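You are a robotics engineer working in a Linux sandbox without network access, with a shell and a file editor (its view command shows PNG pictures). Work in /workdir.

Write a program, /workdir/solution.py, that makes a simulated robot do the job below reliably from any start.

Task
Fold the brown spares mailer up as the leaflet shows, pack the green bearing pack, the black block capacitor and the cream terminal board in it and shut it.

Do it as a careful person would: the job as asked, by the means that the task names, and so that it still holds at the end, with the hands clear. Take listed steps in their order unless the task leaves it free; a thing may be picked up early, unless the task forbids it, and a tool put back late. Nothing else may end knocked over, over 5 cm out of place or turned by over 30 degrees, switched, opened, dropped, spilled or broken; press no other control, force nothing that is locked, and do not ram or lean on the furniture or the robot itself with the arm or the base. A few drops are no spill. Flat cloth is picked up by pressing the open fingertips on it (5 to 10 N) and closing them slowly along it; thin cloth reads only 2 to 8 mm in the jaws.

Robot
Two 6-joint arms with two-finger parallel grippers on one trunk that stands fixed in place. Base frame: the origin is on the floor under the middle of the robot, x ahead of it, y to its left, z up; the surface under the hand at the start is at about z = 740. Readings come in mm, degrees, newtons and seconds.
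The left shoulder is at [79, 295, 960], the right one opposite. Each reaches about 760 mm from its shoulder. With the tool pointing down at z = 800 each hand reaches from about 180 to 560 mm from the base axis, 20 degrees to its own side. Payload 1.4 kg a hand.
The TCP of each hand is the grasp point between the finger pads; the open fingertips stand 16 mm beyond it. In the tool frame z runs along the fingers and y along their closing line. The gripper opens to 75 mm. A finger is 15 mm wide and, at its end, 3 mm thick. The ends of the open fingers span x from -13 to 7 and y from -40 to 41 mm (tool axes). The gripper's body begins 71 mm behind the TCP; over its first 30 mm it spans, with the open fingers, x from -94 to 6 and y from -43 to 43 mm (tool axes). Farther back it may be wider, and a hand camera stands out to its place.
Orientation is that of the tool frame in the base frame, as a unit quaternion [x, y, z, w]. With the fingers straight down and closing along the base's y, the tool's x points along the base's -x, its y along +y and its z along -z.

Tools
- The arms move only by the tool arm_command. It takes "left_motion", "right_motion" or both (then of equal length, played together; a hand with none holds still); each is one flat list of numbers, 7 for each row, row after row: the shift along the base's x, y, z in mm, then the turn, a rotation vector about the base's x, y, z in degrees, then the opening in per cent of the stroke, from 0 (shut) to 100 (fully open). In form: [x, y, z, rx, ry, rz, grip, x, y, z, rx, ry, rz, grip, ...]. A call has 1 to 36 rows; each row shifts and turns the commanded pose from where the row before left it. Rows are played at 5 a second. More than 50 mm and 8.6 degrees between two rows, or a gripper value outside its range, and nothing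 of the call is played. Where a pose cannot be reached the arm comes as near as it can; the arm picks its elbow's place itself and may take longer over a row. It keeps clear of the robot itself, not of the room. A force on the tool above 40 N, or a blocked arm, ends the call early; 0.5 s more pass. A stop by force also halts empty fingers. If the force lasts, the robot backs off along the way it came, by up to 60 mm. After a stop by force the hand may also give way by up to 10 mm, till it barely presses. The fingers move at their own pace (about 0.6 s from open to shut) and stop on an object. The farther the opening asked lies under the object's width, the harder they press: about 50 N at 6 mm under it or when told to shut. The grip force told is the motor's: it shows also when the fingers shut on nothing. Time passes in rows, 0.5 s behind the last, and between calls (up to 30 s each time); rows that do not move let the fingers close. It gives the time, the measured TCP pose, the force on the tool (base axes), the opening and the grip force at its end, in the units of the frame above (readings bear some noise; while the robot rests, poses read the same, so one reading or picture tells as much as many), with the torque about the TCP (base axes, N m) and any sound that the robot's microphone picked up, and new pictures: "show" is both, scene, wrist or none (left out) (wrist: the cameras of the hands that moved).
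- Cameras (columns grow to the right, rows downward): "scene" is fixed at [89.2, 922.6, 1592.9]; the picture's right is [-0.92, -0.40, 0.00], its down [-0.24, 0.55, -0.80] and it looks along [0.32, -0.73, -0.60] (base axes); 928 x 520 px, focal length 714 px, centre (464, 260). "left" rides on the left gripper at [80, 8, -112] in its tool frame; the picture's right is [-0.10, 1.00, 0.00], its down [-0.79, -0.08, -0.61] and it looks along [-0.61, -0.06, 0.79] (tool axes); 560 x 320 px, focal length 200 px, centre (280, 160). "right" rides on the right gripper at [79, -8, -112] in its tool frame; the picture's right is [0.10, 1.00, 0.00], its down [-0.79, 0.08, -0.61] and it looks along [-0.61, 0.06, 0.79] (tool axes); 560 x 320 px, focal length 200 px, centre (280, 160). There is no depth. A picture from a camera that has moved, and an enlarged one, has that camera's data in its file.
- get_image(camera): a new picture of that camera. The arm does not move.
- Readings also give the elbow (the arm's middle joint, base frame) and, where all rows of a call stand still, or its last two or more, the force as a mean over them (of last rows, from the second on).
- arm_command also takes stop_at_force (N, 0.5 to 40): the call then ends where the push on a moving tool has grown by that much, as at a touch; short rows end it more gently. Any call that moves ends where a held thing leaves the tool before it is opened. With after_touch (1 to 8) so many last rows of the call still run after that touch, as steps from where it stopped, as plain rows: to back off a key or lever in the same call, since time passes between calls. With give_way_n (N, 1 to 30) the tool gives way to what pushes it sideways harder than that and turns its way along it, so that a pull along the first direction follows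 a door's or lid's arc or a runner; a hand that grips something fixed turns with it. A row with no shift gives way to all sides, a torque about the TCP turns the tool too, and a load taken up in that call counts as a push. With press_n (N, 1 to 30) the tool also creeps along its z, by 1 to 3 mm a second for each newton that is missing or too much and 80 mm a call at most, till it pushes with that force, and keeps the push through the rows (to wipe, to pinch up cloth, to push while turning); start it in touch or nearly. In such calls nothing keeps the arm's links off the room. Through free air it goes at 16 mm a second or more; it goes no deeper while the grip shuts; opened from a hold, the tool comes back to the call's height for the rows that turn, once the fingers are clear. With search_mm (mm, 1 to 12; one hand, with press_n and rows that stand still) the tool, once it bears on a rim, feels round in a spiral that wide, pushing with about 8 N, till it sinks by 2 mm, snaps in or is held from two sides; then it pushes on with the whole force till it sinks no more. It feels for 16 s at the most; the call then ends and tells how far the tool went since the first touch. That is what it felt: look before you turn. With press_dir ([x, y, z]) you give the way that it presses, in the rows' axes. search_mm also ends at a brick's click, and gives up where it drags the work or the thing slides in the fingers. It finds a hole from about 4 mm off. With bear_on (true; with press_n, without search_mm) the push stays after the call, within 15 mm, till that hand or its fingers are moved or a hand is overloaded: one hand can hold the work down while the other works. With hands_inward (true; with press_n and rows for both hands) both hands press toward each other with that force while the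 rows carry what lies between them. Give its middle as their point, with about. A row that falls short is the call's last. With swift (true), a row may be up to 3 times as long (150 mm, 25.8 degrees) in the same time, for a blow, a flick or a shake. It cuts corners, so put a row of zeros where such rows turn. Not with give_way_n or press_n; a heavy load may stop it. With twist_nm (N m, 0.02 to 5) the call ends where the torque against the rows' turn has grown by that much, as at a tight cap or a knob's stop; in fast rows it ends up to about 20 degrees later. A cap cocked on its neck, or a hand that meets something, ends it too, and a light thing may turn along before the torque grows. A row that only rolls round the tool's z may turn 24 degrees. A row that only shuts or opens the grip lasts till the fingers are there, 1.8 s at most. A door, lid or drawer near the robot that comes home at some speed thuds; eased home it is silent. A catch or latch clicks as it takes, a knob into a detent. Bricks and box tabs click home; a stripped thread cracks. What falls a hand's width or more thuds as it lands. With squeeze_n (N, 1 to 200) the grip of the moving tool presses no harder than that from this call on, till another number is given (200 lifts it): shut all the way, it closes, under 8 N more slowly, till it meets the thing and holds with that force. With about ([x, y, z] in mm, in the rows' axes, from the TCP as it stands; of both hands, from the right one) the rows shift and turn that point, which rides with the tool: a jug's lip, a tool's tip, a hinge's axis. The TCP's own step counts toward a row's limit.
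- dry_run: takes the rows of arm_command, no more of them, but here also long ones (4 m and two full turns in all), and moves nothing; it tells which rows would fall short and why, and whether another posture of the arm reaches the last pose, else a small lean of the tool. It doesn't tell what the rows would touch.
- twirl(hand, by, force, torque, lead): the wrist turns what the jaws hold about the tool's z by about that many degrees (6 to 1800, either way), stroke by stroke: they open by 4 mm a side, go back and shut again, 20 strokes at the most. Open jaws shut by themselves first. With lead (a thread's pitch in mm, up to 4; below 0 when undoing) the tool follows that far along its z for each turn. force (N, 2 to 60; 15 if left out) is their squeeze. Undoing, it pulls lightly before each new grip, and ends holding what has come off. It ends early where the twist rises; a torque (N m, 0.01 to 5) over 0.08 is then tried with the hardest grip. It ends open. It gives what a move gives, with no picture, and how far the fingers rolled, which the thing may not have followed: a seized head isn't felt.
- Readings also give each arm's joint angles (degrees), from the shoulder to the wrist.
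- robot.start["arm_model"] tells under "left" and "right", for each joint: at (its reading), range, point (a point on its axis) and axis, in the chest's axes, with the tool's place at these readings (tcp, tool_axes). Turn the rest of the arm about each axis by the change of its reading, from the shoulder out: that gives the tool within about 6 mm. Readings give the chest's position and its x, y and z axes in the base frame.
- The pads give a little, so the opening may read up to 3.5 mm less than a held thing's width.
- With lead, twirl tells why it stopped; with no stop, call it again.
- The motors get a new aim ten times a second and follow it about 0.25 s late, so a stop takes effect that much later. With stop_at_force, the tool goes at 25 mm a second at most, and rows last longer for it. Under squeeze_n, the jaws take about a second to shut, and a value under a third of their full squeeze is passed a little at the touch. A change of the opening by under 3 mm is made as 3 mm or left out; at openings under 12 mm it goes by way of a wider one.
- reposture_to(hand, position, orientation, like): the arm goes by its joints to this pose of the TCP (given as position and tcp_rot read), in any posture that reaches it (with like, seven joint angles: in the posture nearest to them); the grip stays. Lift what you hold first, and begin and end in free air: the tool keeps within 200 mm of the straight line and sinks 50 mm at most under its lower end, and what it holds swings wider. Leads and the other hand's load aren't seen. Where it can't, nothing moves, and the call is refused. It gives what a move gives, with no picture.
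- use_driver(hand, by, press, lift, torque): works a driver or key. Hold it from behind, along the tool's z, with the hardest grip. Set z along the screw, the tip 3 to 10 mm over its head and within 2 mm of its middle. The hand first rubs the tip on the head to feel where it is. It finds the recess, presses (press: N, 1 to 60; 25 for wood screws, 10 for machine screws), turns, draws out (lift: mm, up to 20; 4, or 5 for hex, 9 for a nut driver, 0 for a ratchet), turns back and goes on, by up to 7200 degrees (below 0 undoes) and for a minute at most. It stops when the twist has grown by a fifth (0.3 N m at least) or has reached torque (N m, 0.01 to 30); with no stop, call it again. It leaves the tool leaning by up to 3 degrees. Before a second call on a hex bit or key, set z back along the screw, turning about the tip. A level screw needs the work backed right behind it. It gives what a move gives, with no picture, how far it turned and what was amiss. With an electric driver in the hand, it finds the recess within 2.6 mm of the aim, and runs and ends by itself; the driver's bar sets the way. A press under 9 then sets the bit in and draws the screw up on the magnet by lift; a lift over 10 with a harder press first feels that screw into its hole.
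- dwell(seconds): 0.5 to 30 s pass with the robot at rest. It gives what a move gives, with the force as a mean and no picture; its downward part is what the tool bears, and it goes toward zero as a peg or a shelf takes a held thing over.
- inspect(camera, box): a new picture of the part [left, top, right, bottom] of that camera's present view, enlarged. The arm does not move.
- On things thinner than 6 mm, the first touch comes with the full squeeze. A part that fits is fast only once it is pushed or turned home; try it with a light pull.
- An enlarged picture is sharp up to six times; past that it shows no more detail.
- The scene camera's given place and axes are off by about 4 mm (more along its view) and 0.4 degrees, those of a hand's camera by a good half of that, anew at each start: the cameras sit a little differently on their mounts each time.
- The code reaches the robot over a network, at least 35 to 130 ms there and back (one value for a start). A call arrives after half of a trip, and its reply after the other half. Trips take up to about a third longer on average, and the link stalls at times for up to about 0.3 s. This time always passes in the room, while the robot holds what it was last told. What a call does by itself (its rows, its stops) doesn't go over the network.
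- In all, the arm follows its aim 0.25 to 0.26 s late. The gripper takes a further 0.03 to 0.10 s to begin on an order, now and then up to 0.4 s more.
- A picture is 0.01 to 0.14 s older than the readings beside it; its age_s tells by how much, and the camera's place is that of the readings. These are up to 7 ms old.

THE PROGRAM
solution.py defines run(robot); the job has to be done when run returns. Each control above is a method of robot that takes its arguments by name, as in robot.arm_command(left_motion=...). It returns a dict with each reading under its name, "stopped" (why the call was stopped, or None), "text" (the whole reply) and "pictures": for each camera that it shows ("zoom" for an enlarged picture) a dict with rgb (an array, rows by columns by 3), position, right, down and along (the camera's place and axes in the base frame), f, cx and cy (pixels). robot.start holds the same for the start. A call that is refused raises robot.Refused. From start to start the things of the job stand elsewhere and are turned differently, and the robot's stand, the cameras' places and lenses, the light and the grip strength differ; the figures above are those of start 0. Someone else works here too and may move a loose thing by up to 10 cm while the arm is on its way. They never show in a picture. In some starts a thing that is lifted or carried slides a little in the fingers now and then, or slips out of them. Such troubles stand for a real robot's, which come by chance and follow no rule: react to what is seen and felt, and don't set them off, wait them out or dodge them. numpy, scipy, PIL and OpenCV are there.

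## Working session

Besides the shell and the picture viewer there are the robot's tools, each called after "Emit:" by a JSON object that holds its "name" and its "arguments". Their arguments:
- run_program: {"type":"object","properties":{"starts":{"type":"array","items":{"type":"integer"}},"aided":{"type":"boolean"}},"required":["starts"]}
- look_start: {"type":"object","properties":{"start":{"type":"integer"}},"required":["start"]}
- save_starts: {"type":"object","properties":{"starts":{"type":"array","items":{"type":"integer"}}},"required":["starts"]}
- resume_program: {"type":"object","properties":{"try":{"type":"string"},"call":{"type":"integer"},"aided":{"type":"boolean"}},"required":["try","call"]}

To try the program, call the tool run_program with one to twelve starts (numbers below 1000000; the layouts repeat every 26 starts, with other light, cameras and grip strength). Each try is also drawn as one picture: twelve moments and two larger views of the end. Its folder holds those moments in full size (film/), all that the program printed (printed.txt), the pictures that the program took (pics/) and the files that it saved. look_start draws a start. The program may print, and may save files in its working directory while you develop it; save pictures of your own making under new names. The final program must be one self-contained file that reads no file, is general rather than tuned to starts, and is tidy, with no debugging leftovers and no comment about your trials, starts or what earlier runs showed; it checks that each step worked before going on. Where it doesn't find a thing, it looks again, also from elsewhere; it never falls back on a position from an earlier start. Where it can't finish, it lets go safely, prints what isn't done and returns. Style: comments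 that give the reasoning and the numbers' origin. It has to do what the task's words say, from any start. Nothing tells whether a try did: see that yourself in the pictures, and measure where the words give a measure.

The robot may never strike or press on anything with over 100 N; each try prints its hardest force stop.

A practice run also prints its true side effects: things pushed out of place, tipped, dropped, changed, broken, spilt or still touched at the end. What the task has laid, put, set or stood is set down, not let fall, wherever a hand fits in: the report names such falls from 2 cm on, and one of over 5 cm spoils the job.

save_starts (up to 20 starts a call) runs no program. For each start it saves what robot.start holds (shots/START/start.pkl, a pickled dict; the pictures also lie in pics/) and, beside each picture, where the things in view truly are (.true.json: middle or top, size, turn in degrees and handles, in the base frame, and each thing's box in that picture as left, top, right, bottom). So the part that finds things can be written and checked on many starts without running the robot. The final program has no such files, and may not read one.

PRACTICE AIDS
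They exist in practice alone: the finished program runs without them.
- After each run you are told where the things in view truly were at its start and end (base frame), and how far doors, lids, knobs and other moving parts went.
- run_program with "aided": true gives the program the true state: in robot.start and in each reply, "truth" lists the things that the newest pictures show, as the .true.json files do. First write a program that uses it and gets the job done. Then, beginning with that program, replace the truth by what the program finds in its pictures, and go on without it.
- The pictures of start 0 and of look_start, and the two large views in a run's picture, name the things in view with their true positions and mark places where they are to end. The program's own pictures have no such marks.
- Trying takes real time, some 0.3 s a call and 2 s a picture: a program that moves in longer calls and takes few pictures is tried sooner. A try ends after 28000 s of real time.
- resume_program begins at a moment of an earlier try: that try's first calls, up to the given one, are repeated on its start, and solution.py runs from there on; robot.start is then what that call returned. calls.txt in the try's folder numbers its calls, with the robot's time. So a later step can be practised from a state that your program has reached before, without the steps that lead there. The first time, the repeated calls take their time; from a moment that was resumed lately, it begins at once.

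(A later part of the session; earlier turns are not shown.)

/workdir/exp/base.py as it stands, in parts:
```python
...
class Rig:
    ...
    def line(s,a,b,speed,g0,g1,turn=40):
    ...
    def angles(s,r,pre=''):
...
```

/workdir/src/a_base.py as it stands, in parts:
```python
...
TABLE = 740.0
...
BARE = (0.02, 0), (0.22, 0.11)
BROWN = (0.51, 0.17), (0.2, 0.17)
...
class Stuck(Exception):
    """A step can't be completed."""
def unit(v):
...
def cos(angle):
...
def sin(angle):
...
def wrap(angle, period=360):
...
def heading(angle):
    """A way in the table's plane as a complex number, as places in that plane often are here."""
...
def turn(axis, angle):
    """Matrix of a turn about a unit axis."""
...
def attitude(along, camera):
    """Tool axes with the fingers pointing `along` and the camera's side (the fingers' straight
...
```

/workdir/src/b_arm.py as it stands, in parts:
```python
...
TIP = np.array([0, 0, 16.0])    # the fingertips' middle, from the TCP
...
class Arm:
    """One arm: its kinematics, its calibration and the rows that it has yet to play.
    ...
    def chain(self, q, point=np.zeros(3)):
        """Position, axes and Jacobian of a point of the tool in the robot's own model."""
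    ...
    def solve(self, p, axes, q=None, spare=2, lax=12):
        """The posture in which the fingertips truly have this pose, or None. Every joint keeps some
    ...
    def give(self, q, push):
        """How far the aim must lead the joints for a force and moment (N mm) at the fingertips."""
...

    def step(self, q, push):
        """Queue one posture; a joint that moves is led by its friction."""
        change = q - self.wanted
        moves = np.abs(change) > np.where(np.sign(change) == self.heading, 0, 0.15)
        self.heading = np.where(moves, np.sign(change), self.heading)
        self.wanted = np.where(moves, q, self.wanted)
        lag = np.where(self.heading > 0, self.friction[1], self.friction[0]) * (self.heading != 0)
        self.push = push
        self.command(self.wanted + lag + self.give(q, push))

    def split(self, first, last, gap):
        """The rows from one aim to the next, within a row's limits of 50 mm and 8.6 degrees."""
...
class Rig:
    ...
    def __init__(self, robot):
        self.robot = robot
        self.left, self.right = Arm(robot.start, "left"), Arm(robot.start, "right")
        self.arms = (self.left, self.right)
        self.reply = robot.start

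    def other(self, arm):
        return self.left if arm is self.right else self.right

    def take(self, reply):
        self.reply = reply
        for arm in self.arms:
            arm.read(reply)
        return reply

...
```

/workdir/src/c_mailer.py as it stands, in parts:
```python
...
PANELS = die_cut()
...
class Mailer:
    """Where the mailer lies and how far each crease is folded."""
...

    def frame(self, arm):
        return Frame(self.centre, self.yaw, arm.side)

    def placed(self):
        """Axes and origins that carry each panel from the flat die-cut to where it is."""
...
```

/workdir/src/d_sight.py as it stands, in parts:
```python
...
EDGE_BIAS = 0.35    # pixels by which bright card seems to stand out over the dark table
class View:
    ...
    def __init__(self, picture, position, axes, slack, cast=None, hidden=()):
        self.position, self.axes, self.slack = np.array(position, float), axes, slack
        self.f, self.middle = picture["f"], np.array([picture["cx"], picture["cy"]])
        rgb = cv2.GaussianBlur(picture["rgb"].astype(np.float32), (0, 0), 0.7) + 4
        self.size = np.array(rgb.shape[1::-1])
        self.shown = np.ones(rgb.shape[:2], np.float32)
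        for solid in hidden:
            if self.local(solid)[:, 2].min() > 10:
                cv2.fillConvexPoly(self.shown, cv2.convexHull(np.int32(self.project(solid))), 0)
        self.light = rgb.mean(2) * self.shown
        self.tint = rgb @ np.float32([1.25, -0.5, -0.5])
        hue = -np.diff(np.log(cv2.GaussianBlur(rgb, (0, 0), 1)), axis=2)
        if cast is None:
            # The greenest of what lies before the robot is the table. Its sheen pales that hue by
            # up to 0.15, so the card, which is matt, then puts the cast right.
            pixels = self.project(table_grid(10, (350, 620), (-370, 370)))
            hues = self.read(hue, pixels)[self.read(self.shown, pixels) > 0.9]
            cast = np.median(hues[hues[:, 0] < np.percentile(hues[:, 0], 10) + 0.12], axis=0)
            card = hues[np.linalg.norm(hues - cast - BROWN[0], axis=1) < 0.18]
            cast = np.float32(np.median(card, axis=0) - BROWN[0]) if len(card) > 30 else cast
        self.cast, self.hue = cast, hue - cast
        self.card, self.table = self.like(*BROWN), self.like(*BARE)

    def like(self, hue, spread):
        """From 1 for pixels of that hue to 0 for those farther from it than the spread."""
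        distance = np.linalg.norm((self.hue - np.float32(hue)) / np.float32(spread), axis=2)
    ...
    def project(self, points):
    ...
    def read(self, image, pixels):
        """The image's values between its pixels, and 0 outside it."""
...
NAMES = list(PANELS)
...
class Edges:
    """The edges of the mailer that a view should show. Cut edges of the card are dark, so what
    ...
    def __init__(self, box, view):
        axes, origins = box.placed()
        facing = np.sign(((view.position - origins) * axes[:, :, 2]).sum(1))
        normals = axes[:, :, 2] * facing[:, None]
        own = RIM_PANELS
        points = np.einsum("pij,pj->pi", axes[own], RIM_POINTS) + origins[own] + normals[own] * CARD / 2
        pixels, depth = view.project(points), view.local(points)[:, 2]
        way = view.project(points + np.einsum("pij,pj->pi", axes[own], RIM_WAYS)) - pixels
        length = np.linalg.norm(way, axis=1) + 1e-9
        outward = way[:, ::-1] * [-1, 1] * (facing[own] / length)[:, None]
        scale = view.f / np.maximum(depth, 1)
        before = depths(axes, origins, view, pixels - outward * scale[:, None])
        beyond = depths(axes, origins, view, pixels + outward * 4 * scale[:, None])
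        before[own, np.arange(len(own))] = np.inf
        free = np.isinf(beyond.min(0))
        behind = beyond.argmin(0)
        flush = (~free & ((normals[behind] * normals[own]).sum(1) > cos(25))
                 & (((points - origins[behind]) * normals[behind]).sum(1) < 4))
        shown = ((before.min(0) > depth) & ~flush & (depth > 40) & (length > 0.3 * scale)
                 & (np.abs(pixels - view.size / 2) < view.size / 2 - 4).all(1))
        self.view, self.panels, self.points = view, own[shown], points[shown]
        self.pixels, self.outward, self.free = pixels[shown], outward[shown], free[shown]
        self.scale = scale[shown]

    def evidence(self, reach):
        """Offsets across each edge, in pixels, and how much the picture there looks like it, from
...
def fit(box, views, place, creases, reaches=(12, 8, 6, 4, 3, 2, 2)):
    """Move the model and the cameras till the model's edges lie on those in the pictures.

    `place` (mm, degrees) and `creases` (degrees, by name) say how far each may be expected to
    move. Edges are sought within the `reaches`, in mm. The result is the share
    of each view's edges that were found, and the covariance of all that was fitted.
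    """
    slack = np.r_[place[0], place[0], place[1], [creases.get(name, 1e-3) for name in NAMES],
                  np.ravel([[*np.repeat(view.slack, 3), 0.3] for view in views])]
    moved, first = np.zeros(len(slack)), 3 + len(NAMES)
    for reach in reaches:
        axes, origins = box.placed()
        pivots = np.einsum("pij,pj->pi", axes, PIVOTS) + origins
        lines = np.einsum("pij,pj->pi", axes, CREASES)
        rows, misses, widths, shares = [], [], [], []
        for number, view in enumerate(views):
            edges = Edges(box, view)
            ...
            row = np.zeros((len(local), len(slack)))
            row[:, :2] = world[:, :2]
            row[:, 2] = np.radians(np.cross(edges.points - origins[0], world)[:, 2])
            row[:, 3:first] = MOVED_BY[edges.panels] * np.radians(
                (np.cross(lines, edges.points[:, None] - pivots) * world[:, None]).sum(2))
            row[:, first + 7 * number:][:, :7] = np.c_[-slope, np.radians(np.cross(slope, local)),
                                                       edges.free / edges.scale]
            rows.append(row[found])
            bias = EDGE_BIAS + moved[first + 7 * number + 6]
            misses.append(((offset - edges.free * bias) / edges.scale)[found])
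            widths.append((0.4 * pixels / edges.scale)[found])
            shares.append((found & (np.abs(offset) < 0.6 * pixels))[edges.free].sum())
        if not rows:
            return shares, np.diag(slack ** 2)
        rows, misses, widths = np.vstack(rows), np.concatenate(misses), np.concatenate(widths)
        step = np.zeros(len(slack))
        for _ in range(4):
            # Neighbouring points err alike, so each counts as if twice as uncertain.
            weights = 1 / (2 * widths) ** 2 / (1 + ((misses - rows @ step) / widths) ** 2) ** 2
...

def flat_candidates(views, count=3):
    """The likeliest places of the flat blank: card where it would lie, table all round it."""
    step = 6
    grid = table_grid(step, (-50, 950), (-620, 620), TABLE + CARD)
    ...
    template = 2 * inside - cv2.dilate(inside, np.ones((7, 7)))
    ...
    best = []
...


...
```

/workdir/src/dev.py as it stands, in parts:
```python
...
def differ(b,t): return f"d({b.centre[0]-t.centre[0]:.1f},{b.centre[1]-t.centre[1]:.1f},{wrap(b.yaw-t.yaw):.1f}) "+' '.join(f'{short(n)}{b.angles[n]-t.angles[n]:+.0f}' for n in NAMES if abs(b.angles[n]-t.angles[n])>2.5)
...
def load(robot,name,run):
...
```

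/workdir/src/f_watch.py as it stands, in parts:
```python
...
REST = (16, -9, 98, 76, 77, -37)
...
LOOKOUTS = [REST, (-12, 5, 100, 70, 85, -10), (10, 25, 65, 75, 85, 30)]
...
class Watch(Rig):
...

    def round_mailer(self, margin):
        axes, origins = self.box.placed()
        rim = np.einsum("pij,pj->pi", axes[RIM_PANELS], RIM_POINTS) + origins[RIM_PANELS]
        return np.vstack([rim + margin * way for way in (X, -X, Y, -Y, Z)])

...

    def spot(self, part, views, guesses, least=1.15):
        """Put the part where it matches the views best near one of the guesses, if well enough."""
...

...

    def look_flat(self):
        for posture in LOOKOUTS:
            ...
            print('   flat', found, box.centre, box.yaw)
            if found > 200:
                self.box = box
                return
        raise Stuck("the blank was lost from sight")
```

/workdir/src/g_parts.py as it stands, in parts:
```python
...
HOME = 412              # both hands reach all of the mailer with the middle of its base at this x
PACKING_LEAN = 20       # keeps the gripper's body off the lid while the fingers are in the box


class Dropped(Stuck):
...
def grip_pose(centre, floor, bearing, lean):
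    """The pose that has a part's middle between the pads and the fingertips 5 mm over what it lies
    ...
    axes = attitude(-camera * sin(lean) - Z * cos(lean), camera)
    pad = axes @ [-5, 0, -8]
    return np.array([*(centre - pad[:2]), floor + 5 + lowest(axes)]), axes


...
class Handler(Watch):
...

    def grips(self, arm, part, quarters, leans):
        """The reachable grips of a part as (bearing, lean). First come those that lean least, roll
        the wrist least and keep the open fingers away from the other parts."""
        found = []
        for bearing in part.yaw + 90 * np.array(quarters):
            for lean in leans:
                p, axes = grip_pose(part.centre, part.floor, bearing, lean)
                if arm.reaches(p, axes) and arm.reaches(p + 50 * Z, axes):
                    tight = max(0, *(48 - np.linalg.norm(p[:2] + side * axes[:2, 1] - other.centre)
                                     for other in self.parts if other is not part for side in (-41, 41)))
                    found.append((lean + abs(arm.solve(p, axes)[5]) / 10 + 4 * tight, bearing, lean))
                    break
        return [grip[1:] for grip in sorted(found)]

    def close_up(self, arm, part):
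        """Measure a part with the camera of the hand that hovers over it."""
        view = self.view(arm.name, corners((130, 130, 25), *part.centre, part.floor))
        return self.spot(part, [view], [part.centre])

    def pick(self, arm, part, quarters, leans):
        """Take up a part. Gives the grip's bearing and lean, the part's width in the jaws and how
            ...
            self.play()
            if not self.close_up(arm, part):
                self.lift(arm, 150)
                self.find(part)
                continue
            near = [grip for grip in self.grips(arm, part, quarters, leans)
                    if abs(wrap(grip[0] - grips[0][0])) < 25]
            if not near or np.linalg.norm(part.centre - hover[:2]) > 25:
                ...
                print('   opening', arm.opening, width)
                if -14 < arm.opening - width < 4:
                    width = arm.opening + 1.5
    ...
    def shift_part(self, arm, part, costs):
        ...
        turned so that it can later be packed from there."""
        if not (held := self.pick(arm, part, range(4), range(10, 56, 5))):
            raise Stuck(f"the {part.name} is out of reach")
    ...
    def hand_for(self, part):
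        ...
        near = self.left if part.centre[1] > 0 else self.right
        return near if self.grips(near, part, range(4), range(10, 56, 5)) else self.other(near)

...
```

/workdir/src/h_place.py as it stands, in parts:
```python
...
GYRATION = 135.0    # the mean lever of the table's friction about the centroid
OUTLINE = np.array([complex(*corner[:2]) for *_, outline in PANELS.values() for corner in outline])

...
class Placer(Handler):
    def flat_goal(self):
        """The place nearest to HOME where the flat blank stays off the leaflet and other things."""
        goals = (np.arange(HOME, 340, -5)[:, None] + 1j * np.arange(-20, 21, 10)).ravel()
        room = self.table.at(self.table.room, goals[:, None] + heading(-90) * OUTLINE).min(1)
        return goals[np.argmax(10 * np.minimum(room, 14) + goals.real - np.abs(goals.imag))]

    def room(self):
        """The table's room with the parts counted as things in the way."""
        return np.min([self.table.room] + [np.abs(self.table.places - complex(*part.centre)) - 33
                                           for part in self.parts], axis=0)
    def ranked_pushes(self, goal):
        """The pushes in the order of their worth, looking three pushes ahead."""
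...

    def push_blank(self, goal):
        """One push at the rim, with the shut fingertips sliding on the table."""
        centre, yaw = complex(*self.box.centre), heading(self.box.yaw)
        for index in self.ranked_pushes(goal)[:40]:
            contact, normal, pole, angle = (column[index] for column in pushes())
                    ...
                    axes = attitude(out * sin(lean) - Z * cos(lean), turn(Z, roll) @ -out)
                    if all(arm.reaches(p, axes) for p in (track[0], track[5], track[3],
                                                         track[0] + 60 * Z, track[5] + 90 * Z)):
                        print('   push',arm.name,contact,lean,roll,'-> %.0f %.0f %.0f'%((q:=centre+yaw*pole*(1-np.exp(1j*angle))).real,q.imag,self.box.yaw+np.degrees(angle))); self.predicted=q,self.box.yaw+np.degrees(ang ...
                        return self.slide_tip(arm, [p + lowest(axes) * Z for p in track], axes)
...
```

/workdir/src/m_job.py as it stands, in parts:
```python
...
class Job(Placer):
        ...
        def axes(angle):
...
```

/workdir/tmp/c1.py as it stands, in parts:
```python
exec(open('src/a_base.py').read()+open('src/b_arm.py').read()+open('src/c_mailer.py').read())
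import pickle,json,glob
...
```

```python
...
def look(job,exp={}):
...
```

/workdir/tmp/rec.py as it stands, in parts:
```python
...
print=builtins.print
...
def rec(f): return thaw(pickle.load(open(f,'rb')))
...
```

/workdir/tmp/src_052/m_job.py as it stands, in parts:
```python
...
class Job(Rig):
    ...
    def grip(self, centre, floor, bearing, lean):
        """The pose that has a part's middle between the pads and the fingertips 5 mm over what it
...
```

View /workdir/tmp/m.png

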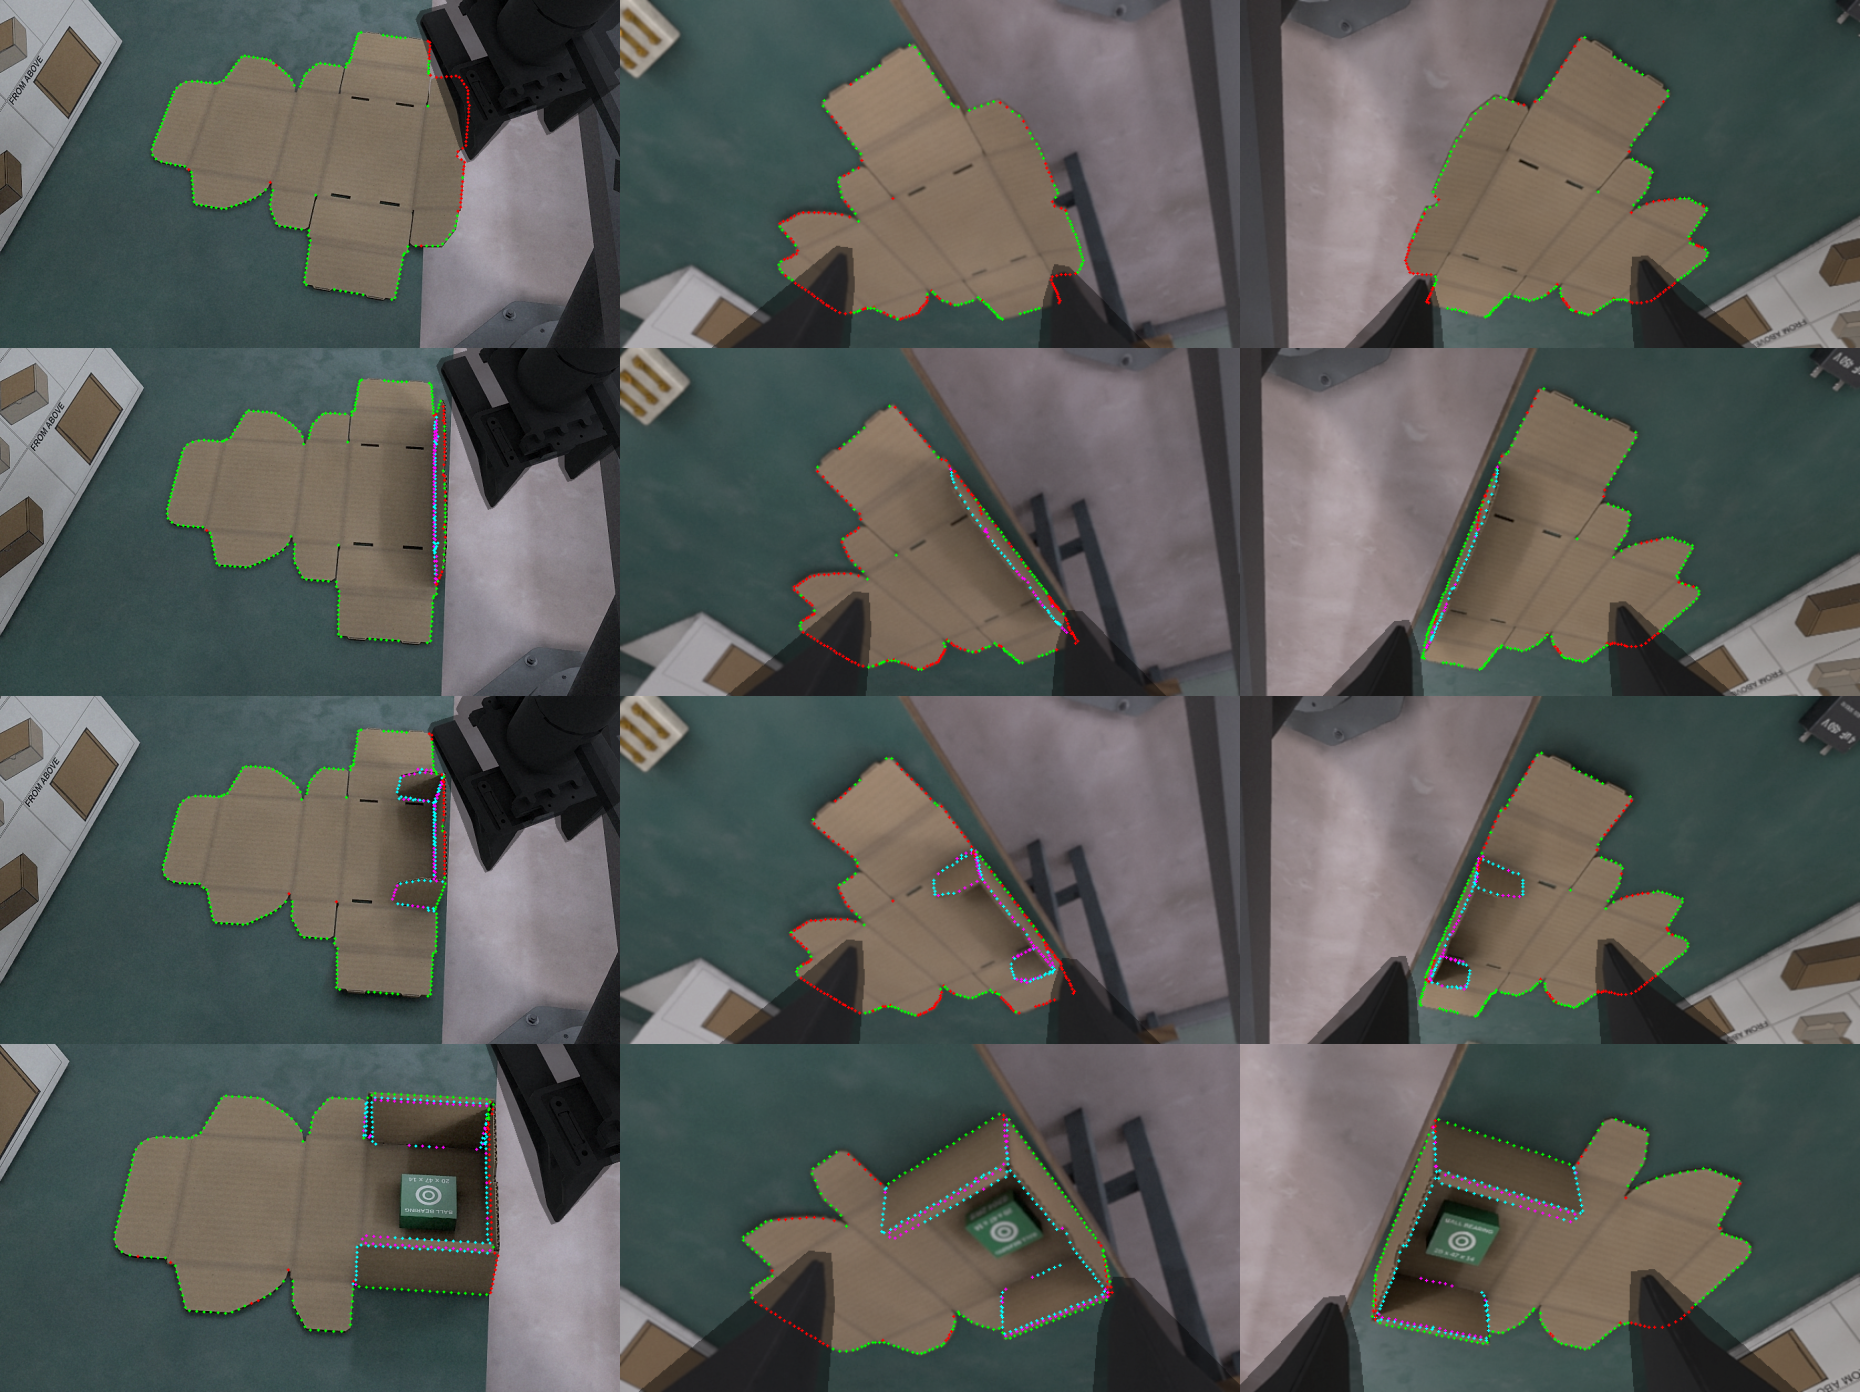

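```bash
cd /workdir; python3 - <<'E'
p='src/d_sight.py'; s=open(p).read()
s=s.replace('''np.ravel([[*np.repeat(view.slack, 3), 0.3] for view in views])]''','''np.ravel([[*np.repeat(view.slack, 3), 0.4] for view in views])]''')
s=s.replace('''            bias = EDGE_BIAS + moved[first + 7 * number + 6]
            misses.append(((offset - edges.free * bias) / edges.scale)[found])
''','''            offset -= edges.free * (EDGE_BIAS + moved[first + 7 * number + 6])
            misses.append((offset / edges.scale)[found])
''')
s=s.replace('''                 & (np.abs(pixels - view.size / 2) < view.size / 2 - 4).all(1))
''','''                 & (view.read(view.shown, pixels + 4 * outward) > 0.9))
''')
s=s.replace('''def flat_candidates(''','''def cover(box, views):
    """How much card, less table, the views show within the model's silhouette, in square mm."""
    outlines = [outline @ axes.T + origin for axes, origin, (*_, outline) in zip(*box.placed(), PANELS.values())]
    ends, total = np.cumsum([len(outline) for outline in outlines])[:-1], 0
    for view in views:
        mask = np.zeros(view.coarse.shape, np.uint8)
        for outline in np.split(np.int32(4 * view.project(np.vstack(outlines)) - 8), ends):
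            cv2.fillPoly(mask, [outline], 1, shift=4)
        total += (view.coarse * mask).sum() * (4 * np.linalg.norm(view.position - [*box.centre, TABLE]) / view.f) ** 2
    return total


def agreement(box, views):
    """How well the model fits. Each point of an edge counts from -0.3, if nothing shows within 4 mm
    of it, to 0.7; card that the silhouette covers counts the same for 6 x 5 mm."""
    total = cover(box, views) / 45
    for view in views:
        edges = Edges(box, view)
        if len(edges.points):
            reach = max(2, 4 * np.median(edges.scale))
            offsets, strength = edges.evidence(reach)
            total += (np.minimum(strength / 0.3, 1) * np.exp(-(offsets / reach) ** 2)).max(1).sum()
            total -= 0.3 * len(strength)
    return total


def locate(box, views, loose):
    """The mailer near a guess: slide the model onto the card, try the loose creases at all angles,
    then fit every edge. Gives its agreement, the share of its outline that was found, and itself."""
    for step in (32, 16, 8, 4):
        moves = np.vstack([[0, 0, 0], np.eye(3), -np.eye(3)]) * [step, step, step / 2]
        for _ in range(6):
            box, last = max((box.but({}, move) for move in moves), key=lambda box: cover(box, views)), box
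            if box.yaw == last.yaw and (box.centre == last.centre).all():
                break
    views = [copy.copy(view) for view in views]
    for reaches in ((12, 8, 5), (6, 4, 3, 2, 2)):
        for name in loose:
            trials = [box] + [box.but({name: angle}) for angle in range(-30, 135, 6)]
            scores = [agreement(trial, views) for trial in trials]
            box = trials[np.argmax(scores - 5.0 * (np.arange(len(trials)) > 0))]
        found, _ = fit(box, views, (8, 3), {name: 6 if name in loose else 2 for name in NAMES[1:]}, reaches)
    return agreement(box, views), sum(found) / max(sum(Edges(box, view).free.sum() for view in views), 99), box


def flat_candidates(''')
s=s.replace('''        self.card, self.table = self.like(*BROWN), self.like(*BARE)
''','''        self.card, self.table = self.like(*BROWN), self.like(*BARE)
        self.coarse = cv2.resize(self.card - np.maximum(self.table, 0.3 * (self.shown - self.card)), None,
                                 fx=0.25, fy=0.25, interpolation=cv2.INTER_AREA)
''')
open(p,'w').write(s)
p='src/c_mailer.py'; s=open(p).read()
s=s.replace('''    def frame(self, arm):''','''    def but(self, angles, move=(0, 0, 0)):
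        """A copy with other angles at these creases, moved along x and y and turned."""
        other = Mailer(self.centre + move[:2], self.yaw + move[2])
        other.angles = self.angles | angles
        return other

    def frame(self, arm):''')
open(p,'w').write(s)
E
cat > tmp/l1.py <<'E'
exec(open('/workdir/tmp/rec.py').read())
rng=np.random.default_rng(0); big=float(sys.argv[2]) if len(sys.argv)>2 else 0
for f in sorted(glob.glob(sys.argv[1])):
    r=rec(f); t=r['true']; ex=r['expected']; t0=time.time(); mv=rng.uniform(-1,1,3)*[big,big,big/4]; line=f[5:]
    loose=list(ex)
    for g in (r['box'],r['box'].but({n:0 for n in ex})):
        sc,sh,b=locate(g.but({},mv),r['views'],loose); line+=f' | {sc:.0f} {sh:.2f} '+differ(b,t)
    print(line,f'{time.time()-t0:.1f}s')
E
OMP_NUM_THREADS=1 timeout 500 python3 tmp/l1.py 'runs/054*/look*.pkl' > tmp/o1.txt 2>&1 & OMP_NUM_THREADS=1 timeout 500 python3 tmp/l1.py 'runs/054*/look*.pkl' 80 | cut -c1-200; wait; cat tmp/o1.txt | cut -c1-200
```

```text
054_start11/look085.pkl | 5820 0.92 d(0.3,0.2,0.1)  | 5820 0.92 d(0.6,0.1,0.1)  3.1s
054_start11/look097.pkl | 5841 0.91 d(0.8,0.3,0.3)  | 5841 0.91 d(0.8,0.3,0.3)  3.3s
054_start11/look108.pkl | 5816 0.92 d(0.6,0.7,0.0) RLW-8 | 5817 0.93 d(0.5,0.6,0.0) RLW-8 7.6s
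054_start11/look121.pkl | 5159 0.96 d(0.9,0.3,0.3) RLW-6 | 5159 0.96 d(0.9,0.3,0.3) RLW-6 2.1s
054_start11/look142.pkl | 5175 0.91 d(-0.6,-0.5,0.3) FW+4 RFE-8 | 5177 0.91 d(-0.6,-0.6,0.3) FW+4 RFE-8 9.2s
054_start11/look164.pkl | 5051 0.94 d(-0.4,0.4,0.2) FW-5 | 5052 0.93 d(-0.4,0.1,0.2) FW-5 7.3s
054_start11/look193.pkl | 4413 0.96 d(-0.6,0.3,0.2) LWT-37 LIW+32 | 4304 0.91 d(-0.3,1.3,0.1) LOW+27 LWT-78 LIW-98 9.5s
054_start11/look220.pkl | 3789 0.94 d(0.4,-0.0,-0.3) RFE-3 RWT+3 RIW-10 | 3654 0.89 d(0.7,0.1,-0.2) RFE-3 ROW+26 RWT-82 RIW-99 9.5s
054_start11/look233.pkl | 3519 0.95 d(0.6,-0.1,-0.2)  | 3519 0.95 d(0.6,-0.1,-0.2)  1.0s
054_start5/look076.pkl | 5502 0.96 d(0.1,-0.5,0.4)  | 5502 0.96 d(0.1,-0.5,0.4)  3.7s
054_start11/look085.pkl | 5819 0.92 d(0.4,0.2,0.1)  | 5820 0.92 d(0.4,0.2,0.1)  2.7s
054_start11/look097.pkl | 5842 0.91 d(0.9,0.2,0.3)  | 5842 0.91 d(0.9,0.2,0.3)  3.1s
054_start11/look108.pkl | 5822 0.93 d(0.6,0.7,0.0) RLW-8 | 5816 0.92 d(0.4,0.7,0.0) RLW-8 7.9s
054_start11/look121.pkl | 5158 0.96 d(0.9,0.3,0.3) RLW-6 | 5158 0.96 d(1.0,0.3,0.3) RLW-6 2.1s
054_start11/look142.pkl | 5177 0.91 d(-0.6,-0.6,0.3) FW+4 RFE-8 | 5175 0.91 d(-0.7,-0.5,0.2) FW+4 RFE-8 8.5s
054_start11/look164.pkl | 5051 0.93 d(-0.4,0.4,0.2) FW-5 | 5051 0.93 d(-0.4,0.3,0.2) FW-5 8.3s
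054_start11/look193.pkl | 4412 0.95 d(-0.5,0.5,0.2) LWT-39 LIW+34 | 4303 0.92 d(-0.4,1.5,0.1) LOW+28 LWT-80 LIW-99 9.7s
054_start11/look220.pkl | 3789 0.94 d(0.4,0.0,-0.3) RFE-3 RWT+3 RIW-10 | 3655 0.89 d(1.0,0.0,-0.2) RFE-3 ROW+26 RWT-82 RIW-99 9.6s
054_start11/look233.pkl | 3519 0.95 d(0.7,-0.2,-0.2)  | 3519 0.95 d(0.7,-0.2,-0.2)  0.7s
054_start5/look076.pkl | 5501 0.96 d(0.0,-0.6,0.4)  | 5501 0.96 d(0.0,-0.6,0.4)  3.2s
```

```bash
cd /workdir; python3 - <<'E'
def sub(p,pairs):
    s=open(p).read()
    for a,b in pairs:
        if isinstance(a,tuple): i=s.index(a[0]); j=s.index(a[1],i) if a[1] else len(s); s=s[:i]+b+s[j:]
        else:
            assert s.count(a)==1,(p,a,s.count(a)); s=s.replace(a,b)
    open(p,'w').write(s)
open('tmp/sub.py','w').write('''def sub(p,pairs):
    p='/workdir/src/'+p; s=open(p).read()
    for a,b in pairs:
        if isinstance(a,tuple): i=s.index(a[0]); j=s.index(a[1],i) if a[1] else len(s); s=s[:i]+b+s[j:]
        else:
            assert s.count(a)==1,(p,a,s.count(a)); s=s.replace(a,b)
    open(p,'w').write(s)
''')
sub('src/d_sight.py',[(("    for reaches in ((12, 8, 5)","    return agreement(box"),'''    slack = {name: 6 if name in loose else 2 for name in NAMES[1:]}
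    fit(box, views, (8, 3), slack, (12, 8, 5))
    for name in loose:
        trials = [box] + [box.but({name: angle}) for angle in range(-30, 135, 6)]
        box = trials[np.argmax([agreement(trial, views) + 5 * (trial is box) for trial in trials])]
    found, _ = fit(box, views, (4, 2), slack, (8, 6, 4, 3, 2, 2))
''')])
sub('src/b_arm.py',[('''    def step(self, q, push):''','''    def digs(self, p, axes, way):
        """How much the arm's give lowers fingertips that are dragged this way along the table, for
        each mm that the same force would press them down. Near 1 they jam."""
        q = self.solve(p, axes)
        down = self.chain(q + self.offset, TIP)[2][2]
        return (down @ self.give(q, np.r_[way, 0, 0, 0])) / (down @ self.give(q, np.r_[Z, 0, 0, 0]))

    def step(self, q, push):'''),
('''        self.reply = robot.start

''','''        self.reply = robot.start
        self.clicks = 0

'''),
('''        self.reply = reply
        for arm''','''        self.reply = reply
        self.clicks += sum(line.count("click") for line in reply["text"].splitlines() if "heard" in line)
        for arm'''),
])
sub('src/f_watch.py',[('''    def round_mailer(self, margin):
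        axes, origins = self.box.placed()
''','''    def round_mailer(self, margin, angles={}):
        axes, origins = self.box.but(angles).placed()
'''),
("guesses, least=1.15):","guesses, least=1.12):"),
('''    def look_flat(self):''','''    def look(self, expected={}, loose=None):
        """Measure the mailer after a step that should have left some creases at these angles."""
        loose = list(expected) if loose is None else loose
        points = np.vstack([self.round_mailer(60), self.round_mailer(60, expected)])
        for posture in [REST, *LOOKOUTS]:
            views = self.views(points, posture)
            score, share, box = locate(self.box.but(expected), views, loose)
            if share < 0.8 or any(abs(box.angles[name] - expected[name]) > 15 for name in expected):
                score, share, box = max((score, share, box), locate(self.box, views, loose),
                                        key=lambda match: match[0])
            self.looked(views, expected, loose, share, box)
            if share > 0.7 and (points is None or np.linalg.norm(box.centre - self.box.centre) < 40):
                self.box = box
                return
            points = None
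        raise Stuck("the mailer was lost from sight")

    def look_flat(self):'''),
('''            if found > 200:
                self.box = box
''','''            if found > 200:
                self.box = box.but(self.box.angles)
'''),
])
sub('src/g_parts.py',[
('''    pad = axes @ [-5, 0, -8]
''','''    pad = axes @ [-5, 0, -8] - camera * max(0, lean - 40)      # a far part is taken by its near end
'''),
(("    def grips(","    def close_up"),'''    def grips(self, arm, part, quarters, leans):
        """The reachable grips of a part as (bearing, lean). First come those that lean least, roll
        the wrist least and keep the open fingers away from the other parts. A part that is only
        to be shifted may be taken askew if need be."""
        found = []
        for skews in [(0,), (15, -15), (30, -30)][:len(leans)]:
            for bearing in np.add.outer(part.yaw + 90 * np.array(quarters), skews).ravel():
                for lean in leans:
                    p, axes = grip_pose(part.centre, part.floor, bearing, lean)
                    if arm.reaches(p, axes) and arm.reaches(p + 50 * Z, axes):
                        tight = max(0, *(48 - np.linalg.norm(p[:2] + side * axes[:2, 1] - other.centre)
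                                         for other in self.parts if other is not part for side in (-41, 41)))
                        found.append((lean + abs(arm.solve(p, axes)[5]) / 10 + 4 * tight, bearing, lean))
                        break
            if found:
                break
        return [grip[1:] for grip in sorted(found)]

'''),
("        return self.spot(part, [view], [part.centre])","        return self.spot(part, [view], [part.centre], 0.9)"),
("if abs(wrap(grip[0] - grips[0][0])) < 25]","if abs(wrap(grip[0] - grips[0][0])) < 35]"),
("if -14 < arm.opening - width < 4:","if -14 < arm.opening - width < 4 + 50 * abs(sin(2 * (bearing - part.yaw))):"),
("self.pick(arm, part, range(4), range(10, 56, 5))","self.pick(arm, part, range(4), LEANS)"),
("self.grips(near, part, range(4), range(10, 56, 5))","self.grips(near, part, range(4), LEANS)"),
('''while the fingers are in the box
''','''while the fingers are in the box
LEANS = range(10, 51, 5)        # beyond 50 degrees the hand's camera meets the table
'''),
('''        self.close_up(arm, part)
        self.look()
''','''        self.close_up(arm, part)
        self.look({}, ["lid"])
'''),
])
sub('src/h_place.py',[
(("    def flat_goal(","    def room("),'''    def flat_goal(self):
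        """A place for the flat blank, clear of the leaflet and other things. Its wings are in easy
        reach at x = 380, but the front of its base has to be on the table."""
        goals = (np.arange(HOME, 340, -5)[:, None] + 1j * np.arange(-25, 16, 10)).ravel()
        room = self.table.at(self.table.room, goals[:, None] + heading(-90) * OUTLINE).min(1)
        best = max(380, self.table.edge + 57)
        return goals[np.argmax(10 * np.minimum(room, 14) - np.abs(goals.real - best) - np.abs(goals.imag + 5))]

'''),
("for index in self.ranked_pushes(goal)[:40]:","for index in self.ranked_pushes(goal)[skip:60]:"),
("def push_blank(self, goal):","def push_blank(self, goal, skip=0):"),
('''                    if all(arm.reaches(p, axes) for p in (track[0], track[5], track[3],
                                                         track[0] + 60 * Z, track[5] + 90 * Z)):
''','''                    if (all(arm.reaches(p, axes) for p in (track[0], track[5], track[3],
                                                          track[0] + 60 * Z, track[5] + 90 * Z))
                            and all(arm.digs(a, axes, unit(b - a)) < DIG for a, b in zip(track, track[1:]))):
'''),
("OUTLINE = ","DIG = 0.35\nOUTLINE = "),
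])
E
cat > tmp/d1.py <<'E'
exec(open('/workdir/tmp/pre.py').read())
st=pickle.load(open('shots/18/start.pkl','rb')); a=Arm(st,'right'); a.tilt=np.array([0,-1.])
for r,lean in((300,-10),(300,5),(400,-10),(400,-5),(400,5),(400,15),(400,25),(470,5),(470,15),(510,15),(510,25),(560,25)):
  for roll in (0,70):
    out=turn(Z,25)@X; p=a.points[0]*[1,1,0]+r*out+742*Z; ax=attitude(out*sin(lean)-Z*cos(lean),turn(Z,roll)@-out)
    print(r,lean,roll,a.reaches(p,ax) and np.array([a.digs(p,ax,turn(Z,b)@out) for b in range(0,360,45)]))
E
python3 tmp/d1.py
```

```text
300 -10 0 [-0.48 -0.33  0.01  0.35  0.48  0.33 -0.01 -0.35]
300 -10 70 [-0.12 -0.35 -0.38 -0.18  0.12  0.35  0.38  0.18]
300 5 0 [ 0.76  0.55  0.02 -0.53 -0.76 -0.55 -0.02  0.53]
300 5 70 [ 1.23  0.63 -0.34 -1.11 -1.23 -0.63  0.34  1.11]
400 -10 0 [-0.18 -0.12  0.01  0.13  0.18  0.12 -0.01 -0.13]
400 -10 70 [ 0.09 -0.1  -0.23 -0.23 -0.09  0.1   0.23  0.23]
400 -5 0 [ 0.03  0.03  0.01 -0.02 -0.03 -0.03 -0.01  0.02]
400 -5 70 [ 0.35  0.08 -0.24 -0.42 -0.35 -0.08  0.24  0.42]
400 5 0 [ 0.61  0.44  0.01 -0.43 -0.61 -0.44 -0.01  0.43]
400 5 70 [ 0.9   0.49 -0.21 -0.78 -0.9  -0.49  0.21  0.78]
400 15 0 [ 1.14  0.82  0.01 -0.8  -1.14 -0.82 -0.01  0.8 ]
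400 15 70 [ 1.24  0.78 -0.14 -0.97 -1.24 -0.78  0.14  0.97]
400 25 0 [ 1.36  0.97  0.01 -0.96 -1.36 -0.97 -0.01  0.96]
400 25 70 [ 1.29  0.86 -0.07 -0.96 -1.29 -0.86  0.07  0.96]
470 5 0 [ 0.51  0.36  0.01 -0.35 -0.51 -0.36 -0.01  0.35]
470 5 70 [ 0.73  0.41 -0.15 -0.63 -0.73 -0.41  0.15  0.63]
470 15 0 [ 0.9   0.64  0.01 -0.63 -0.9  -0.64 -0.01  0.63]
470 15 70 [ 1.    0.63 -0.11 -0.79 -1.   -0.63  0.11  0.79]
510 15 0 [ 0.79  0.56  0.01 -0.55 -0.79 -0.56 -0.01  0.55]
510 15 70 [ 0.89  0.56 -0.1  -0.7  -0.89 -0.56  0.1   0.7 ]
510 25 0 [ 0.98  0.7   0.01 -0.69 -0.98 -0.7  -0.01  0.69]
510 25 70 [ 0.98  0.65 -0.06 -0.74 -0.98 -0.65  0.06  0.74]
560 25 0 [ 0.85  0.6   0.   -0.6  -0.85 -0.6  -0.    0.6 ]
560 25 70 [ 0.86  0.57 -0.06 -0.65 -0.86 -0.57  0.06  0.65]
```

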